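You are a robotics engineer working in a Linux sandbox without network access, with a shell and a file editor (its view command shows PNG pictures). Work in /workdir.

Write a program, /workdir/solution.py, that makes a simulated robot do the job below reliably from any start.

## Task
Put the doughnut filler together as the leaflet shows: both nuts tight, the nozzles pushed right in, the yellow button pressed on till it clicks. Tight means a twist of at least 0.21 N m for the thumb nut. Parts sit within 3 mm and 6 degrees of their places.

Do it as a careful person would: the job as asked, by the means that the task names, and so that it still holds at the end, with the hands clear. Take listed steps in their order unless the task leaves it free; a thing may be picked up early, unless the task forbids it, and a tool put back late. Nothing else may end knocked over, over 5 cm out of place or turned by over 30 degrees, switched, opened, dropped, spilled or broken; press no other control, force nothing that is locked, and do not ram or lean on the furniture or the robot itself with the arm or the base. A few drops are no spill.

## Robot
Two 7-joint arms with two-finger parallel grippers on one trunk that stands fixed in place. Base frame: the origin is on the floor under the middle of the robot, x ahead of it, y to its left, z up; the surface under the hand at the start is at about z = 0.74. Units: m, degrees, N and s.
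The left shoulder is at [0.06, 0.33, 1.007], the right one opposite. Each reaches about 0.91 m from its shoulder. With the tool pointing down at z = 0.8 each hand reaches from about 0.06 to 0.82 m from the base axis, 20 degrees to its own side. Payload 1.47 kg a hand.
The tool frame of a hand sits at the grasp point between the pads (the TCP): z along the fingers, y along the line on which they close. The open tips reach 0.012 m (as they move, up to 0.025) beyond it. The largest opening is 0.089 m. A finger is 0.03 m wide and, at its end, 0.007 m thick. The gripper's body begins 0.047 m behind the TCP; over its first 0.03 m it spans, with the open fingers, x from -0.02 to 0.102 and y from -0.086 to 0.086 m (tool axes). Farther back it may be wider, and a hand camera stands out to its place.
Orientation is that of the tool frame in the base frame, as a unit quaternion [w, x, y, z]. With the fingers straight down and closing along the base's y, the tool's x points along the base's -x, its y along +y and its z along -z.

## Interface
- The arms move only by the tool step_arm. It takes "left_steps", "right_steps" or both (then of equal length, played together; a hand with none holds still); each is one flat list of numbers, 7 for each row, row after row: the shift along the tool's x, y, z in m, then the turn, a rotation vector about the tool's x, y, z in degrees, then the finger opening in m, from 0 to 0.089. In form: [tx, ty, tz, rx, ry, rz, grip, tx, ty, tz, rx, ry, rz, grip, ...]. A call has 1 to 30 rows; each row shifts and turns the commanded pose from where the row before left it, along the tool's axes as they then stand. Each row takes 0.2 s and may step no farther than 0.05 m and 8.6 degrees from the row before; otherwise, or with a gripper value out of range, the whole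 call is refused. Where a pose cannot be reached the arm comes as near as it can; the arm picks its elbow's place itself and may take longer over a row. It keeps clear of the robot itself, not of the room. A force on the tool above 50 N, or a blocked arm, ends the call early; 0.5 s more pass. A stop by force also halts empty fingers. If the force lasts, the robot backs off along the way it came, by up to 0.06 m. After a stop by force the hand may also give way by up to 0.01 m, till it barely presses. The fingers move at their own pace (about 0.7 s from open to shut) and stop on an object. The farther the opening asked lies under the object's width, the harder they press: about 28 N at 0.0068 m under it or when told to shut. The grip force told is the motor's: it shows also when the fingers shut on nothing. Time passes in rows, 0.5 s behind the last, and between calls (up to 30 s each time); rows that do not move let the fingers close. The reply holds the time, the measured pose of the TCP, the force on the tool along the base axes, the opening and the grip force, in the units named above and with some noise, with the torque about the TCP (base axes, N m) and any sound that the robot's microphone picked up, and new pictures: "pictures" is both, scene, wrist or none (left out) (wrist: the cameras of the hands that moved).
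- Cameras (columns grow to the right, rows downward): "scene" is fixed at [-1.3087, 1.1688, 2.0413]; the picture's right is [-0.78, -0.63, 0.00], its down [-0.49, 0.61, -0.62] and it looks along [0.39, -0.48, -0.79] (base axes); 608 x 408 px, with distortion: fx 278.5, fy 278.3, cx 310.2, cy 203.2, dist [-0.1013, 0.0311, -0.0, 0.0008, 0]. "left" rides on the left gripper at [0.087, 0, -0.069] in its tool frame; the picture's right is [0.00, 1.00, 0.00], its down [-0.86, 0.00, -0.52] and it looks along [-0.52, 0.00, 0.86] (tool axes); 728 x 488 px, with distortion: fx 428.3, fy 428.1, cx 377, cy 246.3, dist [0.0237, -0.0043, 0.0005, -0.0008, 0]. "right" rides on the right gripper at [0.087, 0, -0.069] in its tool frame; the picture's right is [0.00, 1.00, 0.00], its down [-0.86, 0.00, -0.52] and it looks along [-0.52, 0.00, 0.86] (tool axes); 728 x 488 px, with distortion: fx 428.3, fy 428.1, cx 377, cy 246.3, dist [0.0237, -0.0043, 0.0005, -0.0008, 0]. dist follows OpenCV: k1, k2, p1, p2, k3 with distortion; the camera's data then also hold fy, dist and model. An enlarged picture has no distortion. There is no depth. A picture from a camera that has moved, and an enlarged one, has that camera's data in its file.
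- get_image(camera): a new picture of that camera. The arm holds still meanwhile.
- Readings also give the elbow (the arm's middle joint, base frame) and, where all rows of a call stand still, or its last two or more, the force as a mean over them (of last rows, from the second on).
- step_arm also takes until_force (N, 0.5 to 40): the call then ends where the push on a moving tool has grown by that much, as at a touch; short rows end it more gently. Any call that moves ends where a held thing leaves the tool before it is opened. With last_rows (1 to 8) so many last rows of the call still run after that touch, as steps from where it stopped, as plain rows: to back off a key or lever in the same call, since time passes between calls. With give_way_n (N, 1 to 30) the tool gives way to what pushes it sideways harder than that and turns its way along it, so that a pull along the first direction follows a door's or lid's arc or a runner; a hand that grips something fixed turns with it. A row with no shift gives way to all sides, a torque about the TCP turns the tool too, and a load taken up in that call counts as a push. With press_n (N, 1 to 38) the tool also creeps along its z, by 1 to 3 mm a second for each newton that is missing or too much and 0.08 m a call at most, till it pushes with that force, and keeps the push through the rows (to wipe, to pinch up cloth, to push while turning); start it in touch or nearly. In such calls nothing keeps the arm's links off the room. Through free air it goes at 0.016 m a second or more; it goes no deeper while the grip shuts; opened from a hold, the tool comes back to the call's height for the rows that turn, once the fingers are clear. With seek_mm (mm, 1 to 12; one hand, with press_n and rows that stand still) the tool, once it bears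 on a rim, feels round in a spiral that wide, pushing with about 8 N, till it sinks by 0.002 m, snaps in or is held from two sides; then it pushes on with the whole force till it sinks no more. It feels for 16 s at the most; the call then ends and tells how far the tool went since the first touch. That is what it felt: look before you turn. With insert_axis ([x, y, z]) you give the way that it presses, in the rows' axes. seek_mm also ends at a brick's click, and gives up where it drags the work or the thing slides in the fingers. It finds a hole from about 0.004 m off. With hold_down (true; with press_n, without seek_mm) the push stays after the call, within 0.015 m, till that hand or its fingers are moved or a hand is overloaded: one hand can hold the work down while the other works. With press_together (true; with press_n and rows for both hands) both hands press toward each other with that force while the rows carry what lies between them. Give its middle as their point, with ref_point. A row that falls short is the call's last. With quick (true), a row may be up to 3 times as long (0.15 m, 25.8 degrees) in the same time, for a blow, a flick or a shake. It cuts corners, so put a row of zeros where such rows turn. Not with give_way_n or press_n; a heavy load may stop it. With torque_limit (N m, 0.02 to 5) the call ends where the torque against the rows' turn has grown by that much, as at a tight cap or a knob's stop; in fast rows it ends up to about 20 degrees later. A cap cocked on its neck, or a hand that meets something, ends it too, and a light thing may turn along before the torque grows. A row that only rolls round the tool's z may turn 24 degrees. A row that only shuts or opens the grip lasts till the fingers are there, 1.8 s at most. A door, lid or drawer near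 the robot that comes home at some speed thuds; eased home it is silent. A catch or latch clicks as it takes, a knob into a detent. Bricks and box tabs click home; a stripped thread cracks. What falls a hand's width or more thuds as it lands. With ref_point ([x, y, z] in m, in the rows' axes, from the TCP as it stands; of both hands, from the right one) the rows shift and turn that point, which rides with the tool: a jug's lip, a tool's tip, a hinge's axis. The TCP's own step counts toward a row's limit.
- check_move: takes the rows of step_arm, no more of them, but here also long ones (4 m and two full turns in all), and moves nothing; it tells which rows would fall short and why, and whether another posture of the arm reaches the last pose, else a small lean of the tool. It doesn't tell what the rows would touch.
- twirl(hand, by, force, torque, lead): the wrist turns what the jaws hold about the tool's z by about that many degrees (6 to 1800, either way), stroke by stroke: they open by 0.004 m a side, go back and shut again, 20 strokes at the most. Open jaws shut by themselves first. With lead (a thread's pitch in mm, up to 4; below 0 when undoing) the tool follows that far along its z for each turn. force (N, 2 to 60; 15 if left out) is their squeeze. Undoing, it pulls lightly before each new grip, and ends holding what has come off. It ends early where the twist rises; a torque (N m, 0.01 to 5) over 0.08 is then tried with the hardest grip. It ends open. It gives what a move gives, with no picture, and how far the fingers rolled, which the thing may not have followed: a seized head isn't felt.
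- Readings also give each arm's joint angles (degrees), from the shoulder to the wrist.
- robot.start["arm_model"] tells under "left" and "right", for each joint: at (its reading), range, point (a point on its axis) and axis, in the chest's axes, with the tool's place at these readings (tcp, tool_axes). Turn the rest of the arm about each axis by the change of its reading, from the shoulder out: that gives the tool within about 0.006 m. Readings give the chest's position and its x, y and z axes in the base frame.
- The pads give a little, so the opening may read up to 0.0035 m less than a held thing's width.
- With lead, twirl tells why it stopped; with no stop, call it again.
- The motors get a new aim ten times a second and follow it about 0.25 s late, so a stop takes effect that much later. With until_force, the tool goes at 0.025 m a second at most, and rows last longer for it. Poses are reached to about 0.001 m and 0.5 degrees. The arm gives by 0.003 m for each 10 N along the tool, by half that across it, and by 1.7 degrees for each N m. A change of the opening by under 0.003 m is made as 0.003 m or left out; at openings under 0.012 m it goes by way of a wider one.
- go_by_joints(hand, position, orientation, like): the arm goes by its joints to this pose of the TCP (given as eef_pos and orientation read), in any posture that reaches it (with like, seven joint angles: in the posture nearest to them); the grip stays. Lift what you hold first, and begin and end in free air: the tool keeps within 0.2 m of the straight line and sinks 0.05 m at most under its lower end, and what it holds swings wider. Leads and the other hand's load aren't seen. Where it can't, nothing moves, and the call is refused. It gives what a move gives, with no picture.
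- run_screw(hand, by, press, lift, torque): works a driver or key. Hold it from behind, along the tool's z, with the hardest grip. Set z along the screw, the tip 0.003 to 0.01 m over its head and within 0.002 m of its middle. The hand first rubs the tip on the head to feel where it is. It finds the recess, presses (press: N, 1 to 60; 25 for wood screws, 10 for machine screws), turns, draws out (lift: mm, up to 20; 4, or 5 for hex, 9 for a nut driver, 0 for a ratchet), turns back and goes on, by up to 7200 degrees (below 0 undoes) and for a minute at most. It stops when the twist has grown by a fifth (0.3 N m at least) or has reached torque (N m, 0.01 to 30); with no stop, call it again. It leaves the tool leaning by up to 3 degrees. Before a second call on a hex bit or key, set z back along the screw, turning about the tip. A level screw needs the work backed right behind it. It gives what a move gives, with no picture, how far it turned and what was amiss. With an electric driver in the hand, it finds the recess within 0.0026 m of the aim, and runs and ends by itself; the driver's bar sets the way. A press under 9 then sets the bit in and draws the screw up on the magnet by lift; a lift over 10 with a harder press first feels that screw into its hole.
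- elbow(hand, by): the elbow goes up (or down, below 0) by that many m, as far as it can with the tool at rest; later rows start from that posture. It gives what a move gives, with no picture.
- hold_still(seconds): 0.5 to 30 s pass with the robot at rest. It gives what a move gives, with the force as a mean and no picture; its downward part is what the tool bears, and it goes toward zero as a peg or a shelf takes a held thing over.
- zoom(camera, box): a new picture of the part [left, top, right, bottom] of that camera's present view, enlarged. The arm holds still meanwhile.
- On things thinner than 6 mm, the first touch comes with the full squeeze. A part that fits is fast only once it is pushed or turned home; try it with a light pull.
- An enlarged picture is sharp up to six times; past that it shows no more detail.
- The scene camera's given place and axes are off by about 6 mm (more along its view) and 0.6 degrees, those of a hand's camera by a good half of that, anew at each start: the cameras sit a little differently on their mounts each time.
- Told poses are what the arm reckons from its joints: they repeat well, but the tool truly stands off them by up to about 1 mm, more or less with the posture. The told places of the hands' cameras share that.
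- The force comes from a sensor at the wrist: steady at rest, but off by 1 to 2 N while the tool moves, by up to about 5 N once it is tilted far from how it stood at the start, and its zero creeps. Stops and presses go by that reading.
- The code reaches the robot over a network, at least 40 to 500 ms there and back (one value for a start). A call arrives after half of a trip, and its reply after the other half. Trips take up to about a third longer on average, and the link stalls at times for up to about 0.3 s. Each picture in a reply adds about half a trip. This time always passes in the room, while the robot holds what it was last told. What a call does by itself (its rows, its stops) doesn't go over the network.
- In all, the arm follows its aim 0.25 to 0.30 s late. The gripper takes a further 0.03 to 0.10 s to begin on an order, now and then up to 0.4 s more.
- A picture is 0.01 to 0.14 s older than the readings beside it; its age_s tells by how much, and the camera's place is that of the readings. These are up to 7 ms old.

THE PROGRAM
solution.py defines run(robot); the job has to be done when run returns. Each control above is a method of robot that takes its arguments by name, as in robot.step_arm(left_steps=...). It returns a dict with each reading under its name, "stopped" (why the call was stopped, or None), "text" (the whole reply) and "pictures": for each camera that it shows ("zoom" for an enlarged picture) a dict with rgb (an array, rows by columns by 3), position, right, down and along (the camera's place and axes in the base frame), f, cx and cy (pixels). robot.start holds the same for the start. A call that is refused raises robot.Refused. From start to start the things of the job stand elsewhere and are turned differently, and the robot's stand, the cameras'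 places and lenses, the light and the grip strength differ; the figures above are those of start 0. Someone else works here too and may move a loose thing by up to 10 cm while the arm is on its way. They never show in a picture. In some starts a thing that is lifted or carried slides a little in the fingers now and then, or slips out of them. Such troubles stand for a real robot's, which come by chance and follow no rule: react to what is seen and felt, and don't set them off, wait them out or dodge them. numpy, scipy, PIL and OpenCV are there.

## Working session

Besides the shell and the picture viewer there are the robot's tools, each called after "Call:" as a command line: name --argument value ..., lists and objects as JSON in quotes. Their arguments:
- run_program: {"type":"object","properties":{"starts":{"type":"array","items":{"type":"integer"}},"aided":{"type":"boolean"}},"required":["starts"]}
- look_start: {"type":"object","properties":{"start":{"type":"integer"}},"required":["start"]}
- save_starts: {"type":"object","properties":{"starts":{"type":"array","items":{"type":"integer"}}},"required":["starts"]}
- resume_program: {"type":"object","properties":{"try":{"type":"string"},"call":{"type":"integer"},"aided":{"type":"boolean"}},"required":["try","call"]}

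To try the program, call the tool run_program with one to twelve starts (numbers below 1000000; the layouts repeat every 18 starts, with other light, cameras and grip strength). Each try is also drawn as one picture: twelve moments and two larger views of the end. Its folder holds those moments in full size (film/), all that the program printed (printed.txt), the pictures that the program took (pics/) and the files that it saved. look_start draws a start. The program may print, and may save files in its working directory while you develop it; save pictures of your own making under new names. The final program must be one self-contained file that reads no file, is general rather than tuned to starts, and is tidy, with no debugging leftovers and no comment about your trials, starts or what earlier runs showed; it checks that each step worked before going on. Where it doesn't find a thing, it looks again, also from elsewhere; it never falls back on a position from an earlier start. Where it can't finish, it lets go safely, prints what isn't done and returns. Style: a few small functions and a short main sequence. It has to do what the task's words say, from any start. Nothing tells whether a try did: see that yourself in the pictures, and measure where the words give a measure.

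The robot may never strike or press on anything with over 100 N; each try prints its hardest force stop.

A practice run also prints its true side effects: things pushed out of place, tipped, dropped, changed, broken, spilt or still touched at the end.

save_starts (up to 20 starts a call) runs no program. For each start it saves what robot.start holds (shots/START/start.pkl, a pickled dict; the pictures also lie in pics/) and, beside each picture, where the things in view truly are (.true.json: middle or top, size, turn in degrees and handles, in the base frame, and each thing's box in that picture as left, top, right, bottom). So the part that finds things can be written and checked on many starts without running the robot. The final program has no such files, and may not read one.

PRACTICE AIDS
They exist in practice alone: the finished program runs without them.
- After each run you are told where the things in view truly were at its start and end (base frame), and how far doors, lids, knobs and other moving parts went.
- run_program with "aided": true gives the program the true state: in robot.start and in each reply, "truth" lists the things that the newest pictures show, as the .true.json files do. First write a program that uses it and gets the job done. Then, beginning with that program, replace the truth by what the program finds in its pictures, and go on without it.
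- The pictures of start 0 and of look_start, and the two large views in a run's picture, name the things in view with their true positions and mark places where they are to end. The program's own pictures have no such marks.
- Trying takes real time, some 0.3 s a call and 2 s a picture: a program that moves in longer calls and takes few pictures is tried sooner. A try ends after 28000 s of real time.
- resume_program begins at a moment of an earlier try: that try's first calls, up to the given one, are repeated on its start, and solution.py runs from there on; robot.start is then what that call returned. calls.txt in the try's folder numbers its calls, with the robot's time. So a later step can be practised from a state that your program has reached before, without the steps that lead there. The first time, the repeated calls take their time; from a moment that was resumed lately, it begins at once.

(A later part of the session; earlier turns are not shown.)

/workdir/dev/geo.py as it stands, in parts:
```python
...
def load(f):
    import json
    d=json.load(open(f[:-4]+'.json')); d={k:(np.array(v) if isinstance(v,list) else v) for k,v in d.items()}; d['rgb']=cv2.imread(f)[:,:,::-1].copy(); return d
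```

```bash
cd /workdir; cat src/g_task.py src/z_dev.py; cat dev/r2.py dev/mk.py dev/pr.sh dev/ed.py
```

```text
# ---------------------------------------------------------------- handling

SIDEWAYS = np.array([0, 1.5, 0, 0, 0, 1.0])     # how closing fingers shift a part, in the tool frame
SLIDING = np.array([3, 0.3, 3, 0.3, 4, 0.3])    # how it can slide between them
CLOSE = np.array([1.5, 1.5, 0.7, 0, 0, 0.5])    # how far the filler may be off its last known place
PLAY = np.array([0.7, 0.7, 0, 0, 0, 0.3])       # the play of a part on its seat
PITCH, TIGHT = 1.25, 0.3


def take(bench, part, plan):
    """Hovers over a part, makes sure of where it is, and grips it."""
    arm, expected = plan.arm, part.pose
    arm.opening = opening_for(part)
    bench.travel(arm, expected @ plan.grasp @ pose(z=-HOVER))
    turn = 4 if part.name.startswith("nut") else part.ways <= 2 or expected[2, 2] < 0.99
    view = arm.look()
    quality = fit([part], [view], FLAT * [1, 1, 1, 1, 1, turn], bench.things())
    note("pick", part.name, arm.hand, "lean %.0f" % np.degrees(np.arccos(-arm.pose[2, 2].clip(-1, 1))), "view", view.index, "q %.2f" % quality, "moved", desc(inv(expected) @ part.pose))  #DEV
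    if quality < 0.2:
        part.pose = expected
        raise Setback(f"the {part.name} is not where it was")
    T = part.pose @ plan.grasp
    arm.go(T @ pose(z=-30))
    arm.feel(T, 5, 8)
    if arm.off(T) > 3:
        note("  met", arm.reply["stopped"], desc(inv(T) @ arm.pose))  #DEV
        raise Setback(f"the fingers met something on the way to the {part.name}")
    arm.grip(part.width - 8)
    note("  gripped", arm.width, arm.reply[arm.hand + "_grasp_force"], "force", arm.force, "off", desc(inv(T) @ arm.pose))  #DEV
    if not arm.grips(part) or arm.width > part.width + 8:
        raise Setback(f"the {part.name} is not between the fingers")
    arm.load, arm.hold, arm.origin = part, inv(arm.pose) @ part.pose, None


def pick_up(bench, part, plan):
    take(bench, part, plan)
    arm = plan.arm
    view = arm.look()
    before = arm.hold  #DEV
    fit([part], [view], SIDEWAYS, frame=arm.pose, held=True)
    arm.hold, arm.origin = inv(arm.pose) @ part.pose, part.pose
    quality = fit([part], [view], SLIDING / 2, frame=arm.pose, held=True)
    arm.seen = inv(arm.pose) @ part.pose
    note("  held view", view.index, "q %.2f" % quality, "side", desc(arm.hold @ inv(before)), "seen", desc(arm.seen @ inv(arm.hold)))  #DEV
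    arm.go(shifted(arm.aim, 30 * UP), 10)
    note("  lifted", arm.width, "force", arm.force)  #DEV


def release(arm):
    """Opens the fingers and draws the hand back along them."""
    if arm.load:
        part, arm.load = arm.load, None
        arm.grip(opening_for(part))
    arm.go(arm.aim @ pose(z=-HOVER), 17)


def set_down(arm):
    """Lowers the held part till it rests on something, and lets go of it."""
    height = carry(arm.load.pose, arm.load.hull)[:, 2].min() - TABLE
    arm.feel(shifted(arm.aim, -UP * (height + 3)), 5, 5)
    release(arm)


def lay_down(bench, arm, place):
    over = shifted(place @ inv(arm.hold), 25 * UP)
    bench.carry_over(arm, over)
    arm.go(over, 15)
    set_down(arm)


def check_hold(arm, view):
    """Allows for the held part having slid in the fingers."""
    part = arm.load
    part.pose = arm.pose @ arm.seen
    unmoved = fit([part], [view], np.full(6, 0.02), frame=arm.pose, held=True)
    quality = fit([part], [view], SLIDING, frame=arm.pose, held=True)
    seen = inv(arm.pose) @ part.pose
    slid = norm(carry(seen, part.hull) - carry(arm.seen, part.hull), axis=1).max()
    note("  hold view", view.index, "q %.2f %.2f" % (unmoved, quality), "slid %.1f" % slid, desc(seen @ inv(arm.seen)))  #DEV
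    if quality > unmoved + 0.15 and slid > 1.5:
        arm.hold, arm.seen = seen @ inv(arm.seen) @ arm.hold, seen
    part.pose = arm.pose @ arm.hold


def check_machine(bench, views, others=()):
    """Corrects the filler's place by these pictures, if they show enough of it."""
    before = bench.machine[0].pose  #DEV
    sunk = TABLE - bench.machine[0].pose[2, 3]
    for body in bench.machine:
        body.pose = shifted(body.pose, sunk * UP)
    quality = fit(bench.machine, views, CLOSE, others, least=60)
    note("  machine view", [view.index for view in views], "q %.2f" % quality, "moved", desc(inv(before) @ bench.machine[0].pose)[:4])  #DEV
    if quality < 0.2:
        raise Setback("the filler is not where it was")


def line_up(bench, arm, step, way):
    """Brings the held part before its seat and looks at both; returns the tool pose that seats it."""
    def home():
        return seat_of(bench, step) @ way @ inv(arm.hold)

    bench.carry_over(arm, shifted(home(), approach_of(bench, step)))
    views = []
    for _ in range(2):
        views.append(arm.look())
        check_machine(bench, views)
        before = seat_of(bench, step)  #DEV
        if bench.parts[step.host] is not bench.machine[0]:
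            quality = fit([bench.parts[step.host]], views, PLAY, bench.machine, least=30)
            note("  host q %.2f" % quality, "moved", desc(inv(before) @ seat_of(bench, step))[:4])  #DEV
        check_hold(arm, views[-1])
        over = shifted(home(), approach_of(bench, step))
        if arm.off(over) < 5:
            break
        arm.go(over, 15)
    return home()


def press(arm, axis, force, rows=np.zeros((10, 6)), **options):
    """Pushes against the axis with this force, through these rows."""
    arm.play(rows, press_n=force, insert_axis=(-axis @ arm.pose[:3, :3]).tolist(), **options)


def waggle(arm, axis):
    """Turns a long part to and fro under a light push, for when only one of its ends has gone in."""
    turns = np.diff(np.r_[0, np.sin(np.arange(1, 17) * np.pi / 4) * np.linspace(0.5, 1.5, 16)])
    press(arm, axis, 5, [np.r_[0, 0, 0, turn * axis @ arm.pose[:3, :3]] for turn in turns])


def insert(arm, step, home, axis):
    """Slides the held part on, feeling round for the way where it catches; says whether it got there."""
    def short():
        return (arm.pose - home)[:3, 3] @ axis

    def state(what):  #DEV
        note("  " + what, bool(arm.reply["stopped"]), "short %.1f" % short(), "off", desc(inv(shifted(home, axis * short())) @ arm.pose), arm.force, arm.reply[arm.hand + "_moment"], arm.heard)  #DEV
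    long = arm.load.ways <= 2
    arm.go(shifted(home, axis * (step.travel - step.left + 4)), 10)
    for leeway in (2, 3, 4):
        arm.feel(shifted(arm.aim, -axis * (short() + 1.5)), 2.5, 5)
        state("lowered")  #DEV
        if short() > leeway:
            press(arm, axis, 6 if long else 9, np.zeros((2, 6)), seek_mm=4)
            state("sought")  #DEV
        if short() > leeway and long:
            waggle(arm, axis)
            state("waggled")  #DEV
        if arm.off(shifted(home, axis * short())) > (3.5 if long else 11):
            break
        if short() < leeway:
            return True
    return False


def place(bench, step):
    """Takes a part to its seat, if need be by way of a better rest, and enters it there."""
    part = bench.parts[step.part]
    for _ in range(3):
        plan = plan_step(bench, step)
        if plan:
            break
        plan = plan_relay(bench, step)
        note("relay to", desc(plan.target))  #DEV
        pick_up(bench, part, plan)
        lay_down(bench, plan.arm, plan.target)
        find(bench, part)
    else:
        raise Setback(f"no hand can bring the {part.name} to its place")
    arm, way, axis = plan.arm, inv(seat_of(bench, step)) @ plan.target, seat_of(bench, step)[:3, 2]
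    pick_up(bench, part, plan)
    for _ in range(3):
        home = line_up(bench, arm, step, way)
        if insert(arm, step, home, axis):
            arm.origin = None
            return arm
        arm.go(shifted(arm.aim, axis * (step.travel + 15 - (arm.pose - home)[:3, 3] @ axis)), 10)
    raise Setback(f"the {part.name} does not go on")


def hold_entered(bench, step):
    plan = plan_hold(bench, step)
    if plan is None:
        raise Setback(f"no hand can get at the {step.part}")
    take(bench, bench.parts[step.part], plan)
    return plan.arm


def screw_down(bench, step, arm):
    """Turns a nut that sits on its stud till it is tight."""
    if arm and arm.pose[2, 2] > -0.999:
        arm = release(arm)
    arm = arm or hold_entered(bench, step)
    nut, arm.load, rolled = arm.load, None, 0
    start, left = arm.pose[:3, 3], np.clip(misfit(bench, step)[1], 0, step.left)
    arm.opening = opening_for(nut) - 5
    if NOTWIRL: nut.pose = shifted(nut.pose, 0 * UP); arm.grip(43); return arm  #DEV
    while rolled < 3600:
        stopped = arm.call("twirl", hand=arm.hand, by=720, force=20, torque=TIGHT, lead=PITCH)
        rolled += abs(arm.reply["fingers rolled"])
        note("  twirled", odd(arm), "at", arm.pose[:3, 3] - start, arm.width, arm.force)  #DEV
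        arm.opening = arm.width
        if stopped:
            break
        yaw = np.degrees(np.arctan2(-arm.pose[0, 1], arm.pose[1, 1]))
        arm.go(pose(*start - UP * min(left, rolled * PITCH / 360), yaw) @ DOWN, 2)
    if "torque" not in (stopped or ""):
        raise Setback(f"the {nut.name} did not get tight ({stopped})")
    return arm


def push_in(bench, step, arm):
    """Pushes an entered nozzle right in."""
    arm = arm or hold_entered(bench, step)
    for force in (13, 18, 25):
        press(arm, seat_of(bench, step)[:3, 2], force)
        note("  pushed", force, odd(arm)[:150], np.array(misfit(bench, step)), arm.force)  #DEV
        if misfit(bench, step)[1] < 1.5:
            break
    return arm


def click_on(bench, step, arm):
    """Presses on the entered button with shut fingers till it clicks."""
    if arm:
        release(arm)
    button, plan = bench.parts[step.part], plan_hold(bench, step)
    if plan is None:
        raise Setback("no hand can get at the button")
    arm, T = plan.arm, button.pose @ plan.grasp
    tips = carry(T, gripper(0).hull)
    T = shifted(T, [*button.centre()[:2], button.top()] - tips[tips[:, 2] < tips[:, 2].min() + 1].mean(0))
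    arm.opening = 0
    bench.travel(arm, shifted(T, 25 * UP))
    arm.feel(shifted(T, -6 * UP), 2.5, 5)
    note("  touched", odd(arm)[:100], desc(inv(T) @ arm.pose), arm.force)  #DEV
    for force in (20, 30, 38, 38):
        if not any("snap" in hand.heard for hand in bench.arms):
            press(arm, UP, force)
            note("  pressed", force, odd(arm)[:100], desc(inv(T) @ arm.pose), arm.force, [k for k in arm.reply if "hear" in k])  #DEV
    if not any("snap" in hand.heard for hand in bench.arms):
        print("The button was pressed as hard as the hand can, but no click was heard.")
    arm.go(shifted(T, 10 * UP), 5)
    arm.opening = opening_for(button)
    return arm


FASTENINGS = {"nut": screw_down, "nozzle": push_in, "button": click_on}


def is_seated(bench, step, leeway):
    side, short, turn = misfit(bench, step)
    if NOTWIRL and "nut" in step.part: short -= 7.3  #DEV
    return np.hypot(side, short) < leeway and turn < 1.5 * leeway


def check_seat(bench, arm, step):
    """Looks whether the part that the hand has just left sits in its place; a doubt gets more pictures."""
    part, views = bench.parts[step.part], [arm.look()]
    way = inv(seat_of(bench, step)) @ nearest_way(part, seat_of(bench, step))
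    if NOTWIRL and "nut" in step.part: way = way @ pose(z=7.3)  #DEV
    slack = np.array([0.7, 0.7, 4, 2, 2, 15 if part.name.startswith("nut") else 0.7])
    for turns, leeway in (((), 2), ((-90, 0, 90), 2.8)):
        views += bench.look_at(arm, seat_of(bench, step)[:3, 3], turns, 1000)
        part.pose = seat_of(bench, step) @ way
        check_machine(bench, views, [part])
        part.pose = seat_of(bench, step) @ way
        quality = fit([part], views, slack, bench.machine, frame=part.pose)
        note("  placed view", [view.index for view in views], "q %.2f" % quality, "misfit", np.array(misfit(bench, step)))  #DEV
        if quality > 0.25 and is_seated(bench, step, leeway):
            part.pose = seat_of(bench, step) @ way
            fit([part], views, PLAY, bench.machine)
            return
    raise Setback(f"the {part.name} does not sit in its place")


def fit_part(bench, step):
    """Does one step of the leaflet, from wherever its part now is."""
    fasten, arm = FASTENINGS.get(step.part.split()[0]), None
    side, short, turn = misfit(bench, step)
    if not (side < 3.5 and turn < 8 and short < step.travel - 2 if fasten else is_seated(bench, step, 2.8)):
        arm = place(bench, step)
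    if fasten:
        arm = fasten(bench, step, arm)
    if arm:
        release(arm)
        check_seat(bench, arm, step)
    bench.machine.append(bench.parts[step.part])


def let_go(bench):
    """Frees both hands, whatever they were doing, and lifts them clear."""
    for arm in bench.arms:
        with contextlib.suppress(Setback):
            if arm.load and arm.origin is not None:
                lay_down(bench, arm, arm.origin)
        with contextlib.suppress(Setback):
            if arm.load and arm.origin is not None:
                set_down(arm)
        with contextlib.suppress(Setback):
            if arm.load or arm.pose[2, 3] < bench.ceiling():
                arm.load = None
                arm.grip(max(arm.opening, arm.width + 8))
                release(arm)
        with contextlib.suppress(Setback):
            bench.rise(arm)


def attempt(bench, part, action, tries=5):
    """Does something with a part; after a setback, lets go, finds things anew and tries again."""
    for count in range(tries):
        try:
            if count:
                find(bench, part)
            return action()
        except Setback as setback:
            print(f"{part.name}: {setback}")
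            note("  SETBACK", desc(part.pose))  #DEV
            let_go(bench)
            if "filler" in str(setback):
                find(bench, bench.machine[0])
    raise Setback(f"the {part.name} could not be dealt with")


def bring_base_near(bench):
    """Slides the base toward the robot by its plinth, if it stands too far off to be worked on."""
    base, front = bench.machine[0], -unit(sum(board.pose[:3, 1] for board in bench.boards))
    room = min((board.pose - base.pose)[:3, 3] @ front for board in bench.boards) + 105
    counts = {}
    for distance in np.arange(0, max(room, 1), 20):
        counts[distance] = steps_out_of_reach(bench, shifted(base.pose, front * distance))
        if counts[distance] == 0:
            break
    distance = min(counts, key=counts.get)
    note("pull", distance, "room", room, counts)  #DEV
    if distance > 0:
        start, shift = base.pose, front * min(distance + 20, room)
        plan = plan_move(bench, base, [shifted(start, shift)])
        if plan is None:
            raise Setback("no hand can pull the base nearer")
        try:
            take(bench, base, plan)
            plan.arm.follow(plan.arm.path(shifted(plan.arm.aim, shift), 6))
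            note("  pulled", plan.arm.reply["stopped"], plan.arm.force, plan.arm.width, desc(inv(shifted(start, shift)) @ base.pose))  #DEV
            release(plan.arm)
        finally:
            base.pose = shifted(start, (base.pose - start)[:3, 3] * [1, 1, 0])
        find(bench, base)


# ---- dev only
import pickle, time, traceback
np.set_printoptions(precision=2, suppress=True, linewidth=200)
LOG = []
def desc(T):
    import warnings; warnings.simplefilter('ignore')
    return np.r_[T[:3, 3], Rotation.from_matrix(T[:3, :3]).as_euler('ZYX', degrees=True)]
_look = Arm.look
def look(self):
    v = _look(self)
    pic = dict(self.reply['pictures'][self.hand]); pic['rgb'] = None
    LOG.append(dict(hand=self.hand, pic=pic, pose=self.pose, width=self.width, mount=self.mount.copy(), t=self.reply['time_s'],
                    load=self.load and self.load.name, hold=self.hold, seen=self.seen, truth=self.reply.get('truth'),
                    poses={n: p.pose for n, p in BENCH[0].parts.items()}, boards=[b.pose for b in BENCH[0].boards], machine=[p.name for p in BENCH[0].machine]))
    v.index = len(LOG) - 1
    return v
def odd(arm):
    return ' | '.join(l for l in arm.reply['text'].splitlines() if not l.startswith(('left_', 'right_', 'chest', 'time_s')) and 'joints allow' not in l)
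Arm.look = look
BENCH = []
_init = Bench.__init__
def init(self, robot): _init(self, robot); BENCH[:] = [self]
Bench.__init__ = init
def save_log(): pickle.dump(LOG, open('log.pkl', 'wb'))
def note(*a): print('[%d %.0fs]' % (CALLS[0], NOW[0]), *a, flush=True)
CALLS, NOW, CKPT = [0], [0.0], {}
class Counted:
    def __init__(s, robot): s._r = robot; s.start = robot.start; s.Refused = robot.Refused
    def __getattr__(s, n):
        f = getattr(s._r, n)
        def g(**k):
            CALLS[0] += 1
            r = f(**k); NOW[0] = r.get('time_s', NOW[0])
            if 'left_eef_pos' in r: s.last = CALLS[0]
            return r
        return g
def checkpoint(bench, name):
    CKPT[name] = dict(call=CALLS[0], poses={n: p.pose for n, p in bench.parts.items()}, boards=[b.pose for b in bench.boards],
                      machine=[p.name for p in bench.machine], arms=[(a.mount.copy(), a.opening, a.load and a.load.name, a.hold) for a in bench.arms])
    pickle.dump(CKPT, open('ckpt.pkl', 'wb')); save_log(); note('==', name, time.strftime('%H:%M:%S'), 'cpu %.0f' % time.process_time())
def restore(bench, c):
    CALLS[0] = c['call']
    for n, T in c['poses'].items(): bench.parts[n].pose = T
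    for b, T in zip(bench.boards, c['boards']): b.pose = T
    bench.machine = [bench.parts[n] for n in c['machine']]
    for a, (m, o, l, h) in zip(bench.arms, c['arms']): a.mount[:] = m; a.opening = o; a.load = l and bench.parts[l]; a.hold = h
RESUME = None
RESUME=None; INJECT=True; LENIENT=True
def run(robot):
    bench=Bench(Counted(robot))
    try:
        if RESUME: restore(bench,RESUME)
        else:
            survey(bench)
            for a in bench.arms: note(a.hand,a.mount)
            note('base',desc(bench.parts['base'].pose))
            checkpoint(bench,'survey')
            attempt(bench,bench.machine[0],lambda: bring_base_near(bench))
        for step in STEPS[:UPTO]:
            part=bench.parts[step.part]
            if part in bench.machine: continue
            checkpoint(bench,step.part)
            try: attempt(bench,part,lambda: fit_part(bench,step),3)
            except Setback as e:
                note('GAVE UP',e)
                if step.part in('block','sleeve','plunger','hopper'): break
        checkpoint(bench,'end')
    except Exception as e: traceback.print_exc(); note('CRASH',e)
    finally:
        save_log()
        try:
            let_go(bench)
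            bench.look_at(min(bench.arms,key=lambda a:norm(shoulder(a.side)-bench.machine[0].centre())),bench.machine[0].centre(),(-90,0,90),1000); save_log()
        except Exception: traceback.print_exc()
# usage: mk.py driver [UPTO] [run ckptname]
import sys,glob,pickle,base64,subprocess
src=''.join(open(f).read() for f in sorted(glob.glob('/workdir/src/[a-y]_*.py')))
if sys.argv[1]=='final':
    src=''.join(l for l in src.splitlines(True) if not l.rstrip().endswith('#DEV'))
else:
    src+=open('/workdir/src/z_dev.py').read()+open(f'/workdir/dev/{sys.argv[1]}.py').read()
    src+=f"\nUPTO={sys.argv[2] if len(sys.argv)>2 else 99}\n"
    if len(sys.argv)>3:
        c=pickle.load(open(glob.glob(f'/workdir/runs/{sys.argv[3]}*/ckpt.pkl')[0],'rb'))[sys.argv[4]]
        src+=f"import base64\nRESUME=pickle.loads(base64.b64decode({base64.b64encode(pickle.dumps(c))!r}))\n"
        print('resume at call',c['call'])
open('/workdir/solution.py','w').write(src)
subprocess.run(['python3','-c','import solution'],cwd='/workdir')
#!/bin/bash
# short form of a run's prints
grep -vE '^(left|right|chest)[_ ]|^time_s' /workdir/runs/$1*/printed.txt | sed -E 's/; the commanded pose[^s]*(still|as far along as the tool got|is now the measured one)?//; s/the force on the tool changed by as much as was asked/FORCE/; s/ now lies on the row.s line, as far along as the tool got//' | cut -c1-${2:-220}
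def sub(f,a,b):
    f='/workdir/src/'+f if '/' not in f else f
    s=open(f).read(); assert s.count(a)==1,(f,a,s.count(a)); open(f,'w').write(s.replace(a,b))
def cut(f,a,b,new):
    f='/workdir/src/'+f
    s=open(f).read(); i=s.index(a); j=s.index(b,i) if b else len(s); open(f,'w').write(s[:i]+new+s[j:])
```

```bash
cd /workdir; cat dev/t.py dev/lay.py dev/x4.py; ls runs runs/017_start13; df -h . | tail -1; free -m
```

```text
import pickle,time,json,glob,sys,warnings
warnings.simplefilter('ignore')
for f in sorted(glob.glob('/workdir/src/[a-y]_*.py')): exec(open(f).read())
def note(*a): print(*a)
np.set_printoptions(precision=2,suppress=True,linewidth=200)
def desc(T): return np.r_[T[:3,3],Rotation.from_matrix(T[:3,:3]).as_euler('ZYX',degrees=True)]
def overlay(view,bodies,sc=2,crop=False,masked=True,others=None):
    im=cv2.resize(view.rgb[:,:,::-1],None,fx=sc,fy=sc,interpolation=cv2.INTER_CUBIC); U=[]
    cs,_=cv2.findContours(cv2.resize(view.open,None,fx=sc,fy=sc,interpolation=cv2.INTER_NEAREST),cv2.RETR_LIST,cv2.CHAIN_APPROX_SIMPLE); cv2.drawContours(im,cs,-1,(255,0,255),1)
    for b in bodies:
        P,m,E=view.probe(b,others or bodies,not masked); miss=np.where(E[:,np.abs(OFFSETS)<0.9].max(1,initial=0)>0.3,0,9)
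        for u,d in zip(view.project(P)*sc+(sc-1)/2,miss):
            cv2.circle(im,tuple(int(a) for a in np.round(u)),1 if sc<4 else 2,(0,255,0) if abs(d)<0.9 else (0,0,255),-1); U.append(u)
    if crop and U:
        U=np.array(U); a=np.maximum(U.min(0)-15*sc,0).astype(int); b=(U.max(0)+15*sc).astype(int); im=im[a[1]:b[1],a[0]:b[0]]
    return im[::-1,::-1]
def tile(ims,cols,W=880,H=590,out='/workdir/dev/a.png'):
    o=[]
    for im in ims:
        k=min(W/im.shape[1],H/im.shape[0]); im=cv2.resize(im,(int(im.shape[1]*k),int(im.shape[0]*k)),interpolation=cv2.INTER_AREA); c=np.zeros((H,W,3),np.uint8); c[:im.shape[0],:im.shape[1]]=im; o.append(c)
    while len(o)%cols: o.append(o[0]*0)
    cv2.imwrite(out,np.vstack([np.hstack(o[i:i+cols]) for i in range(0,len(o),cols)]))
PARTS=make_parts()
def mkview(e,mount=None):
    pic=dict(e['pic']); pic['rgb']=cv2.imread(e['file'])[:,:,::-1] if pic['rgb'] is None else cv2.imdecode(pic['rgb'],1)
    bl=[carry(e['pose']@s.at,s.edges(4.0)[:,:3]) for s in gripper_solids(e['width'])[:8]]
    if e['load']: bl.append(carry(e['pose']@e['hold'],PARTS[e['load']].hull))
    return View(pic,e['mount'].copy() if mount is None else mount,bl)
def loadlog(run):
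    d=glob.glob(f'/workdir/runs/{run}/')[0]; L=pickle.load(open(d+'log.pkl','rb'))
    for e,f in zip(L,sorted([f for f in glob.glob(d+'pics/*.png') if '/000_' not in f],key=lambda f:int(f.split('/')[-1].split('_')[0]))): e['file']=f
    return L
class FakeRobot:
    start=pickle.load(open('/workdir/shots/0/start.pkl','rb'))
def replay_survey(run):
    L=loadlog(run); bench=Bench(FakeRobot); A={a.hand:a for a in bench.arms}
    V={a:[mkview(e,a.mount) for e in L if e['boards'][0] is None and e['hand']==a.hand] for a in bench.arms}
    read_survey(bench,V)
    return L,bench,V
def scene_of(e):
    B=[]
    for n,T in e['poses'].items():
        if T is not None: PARTS[n].pose=T; B.append(PARTS[n])
    return B
def show(run,idx,cols=3,W=660,H=443,names=None,sc=2,crop=False,nxt=1):
    L=loadlog(run); ims=[]
    for i in idx:
        e=L[i]; v=mkview(e); later=L[min(i+nxt,len(L)-1)]
        B=scene_of(later)
        if e['load']: PARTS[e['load']].pose=e['pose']@(later['hold'] if later['load']==e['load'] else e['hold'])
        im=overlay(v,[b for b in B if names is None or b.name in names],sc,crop,others=B).copy()
        cv2.putText(im,str(i),(10,50),0,1.6,(0,255,255),3); ims.append(im)
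    tile(ims,cols,W,H)
def show2(run,items,cols=3,W=620,H=520,sc=4,nxt=1):
    """items: (index, names); held parts are drawn unmasked"""
    L=loadlog(run); ims=[]
    for i,names in items:
        e=L[i]; v=mkview(e); later=L[min(i+nxt,len(L)-1)]; B=scene_of(later if nxt else e)
        held=e['load'] in names
        if e['load']: PARTS[e['load']].pose=e['pose']@e['hold']
        im=overlay(v,[b for b in B if b.name in names],sc,True,masked=not held,others=B).copy()
        k=min(W/im.shape[1],H/im.shape[0]); cv2.putText(im,str(i),(10,int(30/k)),0,1/k,(0,255,255),int(2/k)+1); ims.append(im)
    tile(ims,cols,W,H)
exec(open('/workdir/dev/t.py').read())
def layout(s):
    th={}
    for f in glob.glob(f'/workdir/shots/{s}/pics/*.true.json'):
        for t in json.load(open(f))['things']: th[t['name']]=t
    bench=Bench(FakeRobot)
    def P(n): t=th[n]; return pose(t['centre'][0]*1000,t['centre'][1]*1000,t['foot_top_z'][0]*1000,t['yaw'])
    bench.parts['base'].pose=P('doughnut filler base')
    bench.boards[0].pose=P('pump block')@inv(RESTS[0]['block'])
    for n,k in (('drip pan','pan'),('hopper lid','lid'),('plunger button','button')):
        if n in th: bench.boards[1].pose=P(n)@inv(RESTS[1][k]); break
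    for b,r in zip(bench.boards,RESTS):
        for n,T in r.items(): bench.parts[n].pose=b.pose@T
    bench.keep_out.append(Body([Box(600, 10, z, z + 31) for z in range(0, 310, 31)], bench.boards[0].pose @ pose(20, 200, roll=-25)))
    return bench,th
def lean(T): return round(np.degrees(np.arccos(np.clip(-T[2,2],-1,1))))
def plans(bench):
    out=[]; keep={n:p.pose for n,p in bench.parts.items()}
    for st in STEPS:
        part=bench.parts[st.part]; p=plan_step(bench,st)
        out.append(f"{st.part[:4]}{st.part[-1] if st.part[-1] in '12' else ''}:"+(f"{p.arm.hand[0]}{lean(part.pose@p.grasp)}/{lean(p.target@p.grasp)}({p.cost:.1f})" if p else 'NONE'))
        part.pose=seat_of(bench,st)
    for n,T in keep.items(): bench.parts[n].pose=T
    return ' '.join(out)
if __name__=='__main__':
  print({n:len(p.grasps) for n,p in PARTS.items()})
  for s in map(int,sys.argv[1:]):
    bench,th=layout(s); t=time.time()
    print(s,desc(bench.parts['base'].pose)[[0,1,3]].round(),plans(bench),round(time.time()-t),flush=True)
exec(open('/workdir/dev/lay.py').read().split("if __name__")[0])
def from_ckpt(run,name):
    c=pickle.load(open(f'/workdir/runs/{run}/ckpt.pkl','rb'))[name]
    bench=Bench(FakeRobot)
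    for n,T in c['poses'].items(): bench.parts[n].pose=T
    for b,T in zip(bench.boards,c['boards']): b.pose=T
    bench.machine=[bench.parts[n] for n in c['machine']]
    bench.keep_out.append(Body([Box(600, 10, z, z + 31) for z in range(0, 310, 31)], bench.boards[0].pose @ pose(20, 200, roll=-25)))
    return bench
if __name__=='__main__':
  for bench in (from_ckpt('017_start4','nozzle 2'),layout(4)[0]):
    part=bench.parts['nozzle 2']; print(desc(part.pose),desc(bench.boards[0].pose))
    for cost,g in part.grasps:
        s,T=best_stop(bench,bench.arms[0],part,g,[part.pose],30*UP)
        if T is not None: print('%.1f %.1f'%(cost,s),desc(g),lean(T),desc(T))
    try: t=time.time(); p=plan_relay(bench,STEPS[9]); print(p.cost,desc(p.target),time.time()-t)
    except Setback as e: print(e)
runs:
002_start1
003_start2
004_start2
005_start13
006_start13
007_start13
008_start13
009_start13
010_start1
010_start11
010_start4
010_start8
011_start13
012_start13
013_start13
014_start13
015_start13
016_start0
016_start1
016_start10
016_start11
016_start13
016_start14
016_start5
016_start9
017_start10
017_start11
017_start13
017_start14
017_start4
017_start5
017_start8
017_start9

runs/017_start13:
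calls.txt
ckpt.pkl
film.png
log.pkl
printed.txt
solution.py
/dev/vda        252G  1.7G   80G   2% /
               total        used        free      shared  buff/cache   available
Mem:            3984         210        3871          13          51        3773
Swap:              0           0           0
```

```bash
cd /workdir; python3 - <<'E'
import json,glob
f=sorted(glob.glob('shots/8/pics/*.true.json'))
for g in f:
    d=json.load(open(g)); print(g,[k for k in d]); 
    for t in d['things']: print({k:v for k,v in t.items()})
E
grep -h "twirled" runs/017_start13/printed.txt | head -5 | cut -c1-500; grep -n "rolled" src_v2/*.py; tail -30 runs/017_start8/printed.txt | cut -c1-300
```

```text
shots/8/pics/000_left.true.json ['time_s', 'things']
{'name': 'doughnut filler base', 'centre': [0.644, 0.091, 0.804], 'size': [0.22, 0.16, 0.127], 'yaw': -48.0, 'tilt': 0, 'foot_top_z': [0.74, 0.867], 'box': [202, 199, 474, 482]}
{'name': 'drip pan', 'centre': [0.564, -0.162, 0.772], 'size': [0.12, 0.056, 0.02], 'yaw': -90.0, 'tilt': 0, 'foot_top_z': [0.762, 0.782], 'box': [-2, 234, 121, 299]}
{'name': 'pump block', 'centre': [0.752, 0.368, 0.783], 'size': [0.184, 0.056, 0.042], 'yaw': -90.0, 'tilt': 0, 'foot_top_z': [0.762, 0.804], 'box': [503, 382, 707, 452]}
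{'name': 'red valve', 'centre': [0.567, -0.292, 0.775], 'size': [0.02, 0.02, 0.027], 'yaw': -90.0, 'tilt': 0, 'foot_top_z': [0.762, 0.789]}
{'name': 'green sleeve', 'centre': [0.642, -0.292, 0.778], 'size': [0.025, 0.025, 0.032], 'yaw': -90.0, 'tilt': 0, 'foot_top_z': [0.762, 0.794]}
{'name': 'gasket', 'centre': [0.564, 0.368, 0.771], 'size': [0.184, 0.052, 0.003], 'yaw': -90.0, 'tilt': 0, 'foot_top_z': [0.77, 0.773], 'box': [536, 237, 754, 289]}
{'name': 'head plate', 'centre': [0.656, 0.368, 0.782], 'size': [0.184, 0.056, 0.024], 'yaw': -90.0, 'tilt': 0, 'foot_top_z': [0.77, 0.794], 'box': [518, 318, 729, 373]}
{'name': 'custard hopper', 'centre': [0.786, -0.419, 0.781], 'size': [0.096, 0.094, 0.146], 'yaw': -124.0, 'tilt': 65, 'foot_top_z': [0.693, 0.869]}
{'name': 'hopper lid', 'centre': [0.797, -0.142, 0.78], 'size': [0.098, 0.098, 0.037], 'yaw': -90.0, 'tilt': 0, 'foot_top_z': [0.762, 0.799], 'box': [92, 411, 104, 429]}
{'name': 'plunger', 'centre': [0.702, -0.242, 0.792], 'size': [0.015, 0.015, 0.097], 'yaw': -90.0, 'tilt': 0, 'foot_top_z': [0.744, 0.841], 'box': [-2, 365, 30, 407]}
{'name': 'filling nozzle', 'centre': [0.832, 0.437, 0.779], 'size': [0.017, 0.091, 0.017], 'yaw': 0.0, 'tilt': 0, 'foot_top_z': [0.77, 0.787], 'box': [667, 454, 680, 464]}
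{'name': 'filling nozzle', 'centre': [0.832, 0.309, 0.779], 'size': [0.017, 0.091, 0.017], 'yaw': 0.0, 'tilt': 0, 'foot_top_z': [0.77, 0.787], 'box': [489, 450, 551, 466]}
{'name': 'thumb nut', 'centre': [0.642, -0.122, 0.77], 'size': [0.029, 0.029, 0.03], 'yaw': -90.0, 'tilt': 0, 'foot_top_z': [0.755, 0.785], 'box': [91, 318, 130, 353]}
{'name': 'thumb nut', 'centre': [0.642, -0.197, 0.77], 'size': [0.029, 0.029, 0.03], 'yaw': -90.0, 'tilt': 0, 'foot_top_z': [0.755, 0.785], 'box': [8, 319, 53, 354]}
{'name': 'plunger button', 'centre': [0.7, -0.162, 0.776], 'size': [0.038, 0.038, 0.028], 'yaw': -90.0, 'tilt': 0, 'foot_top_z': [0.762, 0.79], 'box': [64, 361, 110, 400]}
{'name': 'drying board', 'centre': [0.692, 0.368, 0.761], 'size': [0.25, 0.33, 0.042], 'yaw': -90.0, 'tilt': 0, 'foot_top_z': [0.74, 0.782], 'box': [463, 210, 755, 468]}
shots/8/pics/000_right.true.json ['time_s', 'things']
{'name': 'doughnut filler base', 'centre': [0.644, 0.091, 0.804], 'size': [0.22, 0.16, 0.127], 'yaw': -48.0, 'tilt': 0, 'foot_top_z': [0.74, 0.867]}
{'name': 'drip pan', 'centre': [0.564, -0.162, 0.772], 'size': [0.12, 0.056, 0.02], 'yaw': -90.0, 'tilt': 0, 'foot_top_z': [0.762, 0.782], 'box': [702, 276, 754, 324]}
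{'name': 'pump block', 'centre': [0.752, 0.368, 0.783], 'size': [0.184, 0.056, 0.042], 'yaw': -90.0, 'tilt': 0, 'foot_top_z': [0.762, 0.804]}
{'name': 'red valve', 'centre': [0.567, -0.292, 0.775], 'size': [0.02, 0.02, 0.027], 'yaw': -90.0, 'tilt': 0, 'foot_top_z': [0.762, 0.789], 'box': [638, 291, 665, 315]}
{'name': 'green sleeve', 'centre': [0.642, -0.292, 0.778], 'size': [0.025, 0.025, 0.032], 'yaw': -90.0, 'tilt': 0, 'foot_top_z': [0.762, 0.794], 'box': [617, 337, 652, 370]}
{'name': 'gasket', 'centre': [0.564, 0.368, 0.771], 'size': [0.184, 0.052, 0.003], 'yaw': -90.0, 'tilt': 0, 'foot_top_z': [0.77, 0.773]}
{'name': 'head plate', 'centre': [0.656, 0.368, 0.782], 'size': [0.184, 0.056, 0.024], 'yaw': -90.0, 'tilt': 0, 'foot_top_z': [0.77, 0.794]}
{'name': 'custard hopper', 'centre': [0.786, -0.419, 0.781], 'size': [0.096, 0.094, 0.146], 'yaw': -124.0, 'tilt': 65, 'foot_top_z': [0.693, 0.869], 'box': [449, 397, 546, 494]}
{'name': 'hopper lid', 'centre': [0.797, -0.142, 0.78], 'size': [0.098, 0.098, 0.037], 'yaw': -90.0, 'tilt': 0, 'foot_top_z': [0.762, 0.799], 'box': [667, 406, 744, 454]}
{'name': 'plunger', 'centre': [0.702, -0.242, 0.792], 'size': [0.015, 0.015, 0.097], 'yaw': -90.0, 'tilt': 0, 'foot_top_z': [0.744, 0.841], 'box': [645, 372, 694, 432]}
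{'name': 'filling nozzle', 'centre': [0.832, 0.437, 0.779], 'size': [0.017, 0.091, 0.017], 'yaw': 0.0, 'tilt': 0, 'foot_top_z': [0.77, 0.787]}
{'name': 'filling nozzle', 'centre': [0.832, 0.309, 0.779], 'size': [0.017, 0.091, 0.017], 'yaw': 0.0, 'tilt': 0, 'foot_top_z': [0.77, 0.787]}
{'name': 'thumb nut', 'centre': [0.642, -0.122, 0.77], 'size': [0.029, 0.029, 0.03], 'yaw': -90.0, 'tilt': 0, 'foot_top_z': [0.755, 0.785]}
{'name': 'thumb nut', 'centre': [0.642, -0.197, 0.77], 'size': [0.029, 0.029, 0.03], 'yaw': -90.0, 'tilt': 0, 'foot_top_z': [0.755, 0.785], 'box': [695, 338, 729, 365]}
{'name': 'plunger button', 'centre': [0.7, -0.162, 0.776], 'size': [0.038, 0.038, 0.028], 'yaw': -90.0, 'tilt': 0, 'foot_top_z': [0.762, 0.79], 'box': [704, 370, 743, 402]}
{'name': 'drying board', 'centre': [0.692, 0.368, 0.761], 'size': [0.25, 0.33, 0.042], 'yaw': -90.0, 'tilt': 0, 'foot_top_z': [0.74, 0.782]}
shots/8/pics/000_scene.true.json ['time_s', 'things']
{'name': 'doughnut filler base', 'centre': [0.644, 0.091, 0.804], 'size': [0.22, 0.16, 0.127], 'yaw': -48.0, 'tilt': 0, 'foot_top_z': [0.74, 0.867], 'box': [400, 197, 449, 243]}
{'name': 'drip pan', 'centre': [0.564, -0.162, 0.772], 'size': [0.12, 0.056, 0.02], 'yaw': -90.0, 'tilt': 0, 'foot_top_z': [0.762, 0.782], 'box': [417, 249, 432, 265]}
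{'name': 'pump block', 'centre': [0.752, 0.368, 0.783], 'size': [0.184, 0.056, 0.042], 'yaw': -90.0, 'tilt': 0, 'foot_top_z': [0.762, 0.804], 'box': [417, 169, 438, 195]}
{'name': 'red valve', 'centre': [0.567, -0.292, 0.775], 'size': [0.02, 0.02, 0.027], 'yaw': -90.0, 'tilt': 0, 'foot_top_z': [0.762, 0.789]}
{'name': 'green sleeve', 'centre': [0.642, -0.292, 0.778], 'size': [0.025, 0.025, 0.032], 'yaw': -90.0, 'tilt': 0, 'foot_top_z': [0.762, 0.794]}
{'name': 'gasket', 'centre': [0.564, 0.368, 0.771], 'size': [0.184, 0.052, 0.003], 'yaw': -90.0, 'tilt': 0, 'foot_top_z': [0.77, 0.773], 'box': [389, 175, 406, 198]}
{'name': 'head plate', 'centre': [0.656, 0.368, 0.782], 'size': [0.184, 0.056, 0.024], 'yaw': -90.0, 'tilt': 0, 'foot_top_z': [0.77, 0.794], 'box': [406, 174, 422, 196]}
{'name': 'custard hopper', 'centre': [0.786, -0.419, 0.781], 'size': [0.096, 0.094, 0.146], 'yaw': -124.0, 'tilt': 65, 'foot_top_z': [0.693, 0.869], 'box': [477, 289, 511, 320]}
{'name': 'hopper lid', 'centre': [0.797, -0.142, 0.78], 'size': [0.098, 0.098, 0.037], 'yaw': -90.0, 'tilt': 0, 'foot_top_z': [0.762, 0.799], 'box': [459, 244, 478, 261]}
{'name': 'plunger', 'centre': [0.702, -0.242, 0.792], 'size': [0.015, 0.015, 0.097], 'yaw': -90.0, 'tilt': 0, 'foot_top_z': [0.744, 0.841], 'box': [456, 263, 464, 274]}
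{'name': 'filling nozzle', 'centre': [0.832, 0.437, 0.779], 'size': [0.017, 0.091, 0.017], 'yaw': 0.0, 'tilt': 0, 'foot_top_z': [0.77, 0.787]}
{'name': 'filling nozzle', 'centre': [0.832, 0.309, 0.779], 'size': [0.017, 0.091, 0.017], 'yaw': 0.0, 'tilt': 0, 'foot_top_z': [0.77, 0.787]}
{'name': 'thumb nut', 'centre': [0.642, -0.122, 0.77], 'size': [0.029, 0.029, 0.03], 'yaw': -90.0, 'tilt': 0, 'foot_top_z': [0.755, 0.785], 'box': [435, 249, 442, 255]}
{'name': 'thumb nut', 'centre': [0.642, -0.197, 0.77], 'size': [0.029, 0.029, 0.03], 'yaw': -90.0, 'tilt': 0, 'foot_top_z': [0.755, 0.785]}
{'name': 'plunger button', 'centre': [0.7, -0.162, 0.776], 'size': [0.038, 0.038, 0.028], 'yaw': -90.0, 'tilt': 0, 'foot_top_z': [0.762, 0.79], 'box': [448, 253, 457, 261]}
{'name': 'drying board', 'centre': [0.692, 0.368, 0.761], 'size': [0.25, 0.33, 0.042], 'yaw': -90.0, 'tilt': 0, 'foot_top_z': [0.74, 0.782], 'box': [385, 169, 450, 205]}
[186 476s]   twirled fingers rolled: 1030.0 | strokes: 7 nut [ -0.45   0.05   4.02 155.03  -0.07   0.76] 42.0 [-0.4 -0.1  0.2]
[187 536s]   twirled fingers rolled: 900.0 | strokes: 6 nut [ -0.22   0.81   1.62 154.46  -0.05  -0.22] 42.0 [-0.2 -0.2  0.3]
[188 570s]   twirled fingers rolled: 232.0 | strokes: 4 | stopped: the twist at the wrist rose to the torque asked for nut [ -0.65   0.39   1.42 -31.42   0.21  -0.46] 42.0 [-0.3  0.2 -0.2]
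[208 664s]   twirled fingers rolled: 1140.0 | strokes: 7 nut [  -0.07    0.47    4.21 -164.9    -0.06    0.1 ] 42.8 [-0.6 -0.6  0.3]
[209 723s]   twirled fingers rolled: 900.0 | strokes: 6 nut [  -1.3    -0.06    1.52 -165.66   -0.71   -0.55] 42.8 [-0.1 -0.4 -0.2]
src_v2/d_arm.py:96:        unrolled = T @ pose(yaw=-roll)
src_v2/d_arm.py:97:        rows = max(norm((T - self.aim)[:3, 3]) / pace, (norm(turn_between(self.aim, unrolled)) + abs(roll)) / 7)
src_v2/d_arm.py:98:        return [between(self.aim, unrolled, s) @ pose(yaw=s * roll) for s in np.linspace(0, 1, int(rows + 2))[1:]]
[689 2489s]   find plunger [193, 194, 195] 0.33 0.00 [595.39 183.65 740.     0.     0.     0.  ] -18.9
[696 2513s]   find plunger [196, 197, 198] 0.72 0.00 [ 605.68  620.34  779.35  118.27   82.17 -178.75] 15.0
[696 2513s]   find plunger [196, 197, 198] 0.69 0.00 [643.98 545.33 767.36 118.76  81.71   1.65] 15.0
[696 2513s]   find plunger [196, 197, 198] 0.68 0.00 [690.73 614.78 857.85  13.09  88.38 178.69] 15.0
[696 2513s]   find plunger [196, 197, 198] 0.67 0.21 [630.13 605.61 749.79 120.45  86.76 178.78] -2.6
[696 2513s]   find plunger [196, 197, 198] 0.67 0.00 [605.68 623.32 763.57 -77.96  86.56   0.55] 15.0
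[696 2513s]   find plunger [196, 197, 198] 0.67 0.00 [ 603.16  590.27  857.96 -156.34   88.49 -172.81] 15.0
[696 2513s]   find plunger [196, 197, 198] 0.65 0.00 [ 704.99  612.05  857.59   38.24   83.86 -179.83] 15.0
[696 2513s]   find plunger [196, 197, 198] 0.64 0.00 [632.07 555.44 848.24  -0.06   4.58   1.27] 15.0
[696 2513s]   find plunger [196, 197, 198] 0.64 0.24 [680.8  522.67 744.98  87.67  89.37 -32.9 ] -2.6
[696 2513s]   find plunger [196, 197, 198] 0.62 0.18 [580.97 543.57 750.77 165.28  86.   179.56] -2.7
[696 2513s]   find plunger [196, 197, 198] 0.60 0.00 [620.92 545.2  760.04  -0.13   4.83  -7.55] 15.0
[696 2513s]   find plunger [196, 197, 198] 0.48 0.17 [657.86 613.25 741.95   0.07   4.11   2.81] 1.3
[703 2537s]   find plunger [199, 200, 201] 0.63 0.00 [ 673.03  143.28  769.16  149.77   86.4  -168.53] -4.5
[703 2537s]   find plunger [199, 200, 201] 0.62 0.00 [638.62 180.78 851.53 -43.22  82.91  -1.88] 5.7
[703 2537s]   find plunger [199, 200, 201] 0.61 0.00 [655.73 158.7  768.54 -67.99  88.77 153.5 ] -10.8
[703 2537s]   find plunger [199, 200, 201] 0.60 0.46 [671.48 151.91 856.96 -43.43  83.   177.88] -0.5
[703 2537s]   find plunger [199, 200, 201] 0.59 0.00 [ 580.68  223.64  742.89  176.31   89.58 -141.89] -8.2
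[703 2537s]   find plunger [199, 200, 201] 0.58 0.00 [736.53  85.34 743.13 -66.84  89.26 154.33] -5.5
[703 2537s]   find plunger [199, 200, 201] 0.58 0.00 [661.35 153.69 767.94 106.32  89.55 -32.12] -9.5
[703 2537s]   find plunger [199, 200, 201] 0.55 0.00 [ 727.75   93.07  743.05   -6.08   89.16 -144.92] -6.2
[703 2537s]   find plunger [199, 200, 201] 0.55 0.00 [703.8  131.85 841.6  147.25  80.1    4.41] 4.9
[703 2537s]   find plunger [199, 200, 201] 0.47 0.00 [800.32 411.82 835.98  -0.37  -3.17   5.25] 15.0
[703 2537s]   find plunger [199, 200, 201] 0.38 0.00 [586.42 177.83 766.     0.     0.     0.  ] -16.3
[703 2537s]   find plunger [199, 200, 201] 0.30 0.00 [600.87 204.72 737.09  -0.29   2.84  -4.53] -12.9
[706 2574s] pick plunger left lean 90 view 202 q 0.05 moved [-0.43 -1.78  3.43  0.09 -0.    0.71]
plunger: the plunger is not where it was
[706 2574s]   SETBACK [671.48 151.91 856.96 -43.43  83.   177.88]
[708 2578s] GAVE UP the plunger could not be dealt with
[708 2578s] == end 07:57:37 cpu 776
```

```bash
cd /workdir; grep -ho "heard: [a-z ]*" runs/01[67]*/printed.txt | sort | uniq -c; grep -h "heard" runs/017*/printed.txt | cut -c1-200 | head -30; cat runs/017_start13/calls.txt | sed -n '180,192p' | cut -c1-250
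```

```text
      4 heard: snap short 
[279 835s]   pushed 20 heard: snap short -0.7 off [ 3.5  -5.14  0.9  -0.05  1.21  1.08] [-0.7 -2.4 32.8]
[278 925s]   pushed 16 heard: snap short 0.1 off [ 0.48 -2.76 -0.08  0.28 -0.04  1.04] [-3.4 -2.9 24.4]
[357 1271s]   pushed 16 heard: snap short 0.0 off [-0.3   2.22 -0.03  0.16 -0.29 -0.93] [-0.8 -0.6 19.5]
[362 1266s]   pushed 20 heard: snap short -2.6 off [ 1.35 -4.31  2.64 -0.12  0.31  1.02] [-2.8  0.8 27.1]
180 407.9 s step_arm
181 408.8 s step_arm
182 410.1 s step_arm
183 411.0 s step_arm
184 412.9 s step_arm
185 414.7 s step_arm
186 475.7 s twirl
187 536.0 s twirl
188 569.8 s twirl
189 570.6 s step_arm
190 571.8 s step_arm
191 572.7 s step_arm
192 574.2 s step_arm
```

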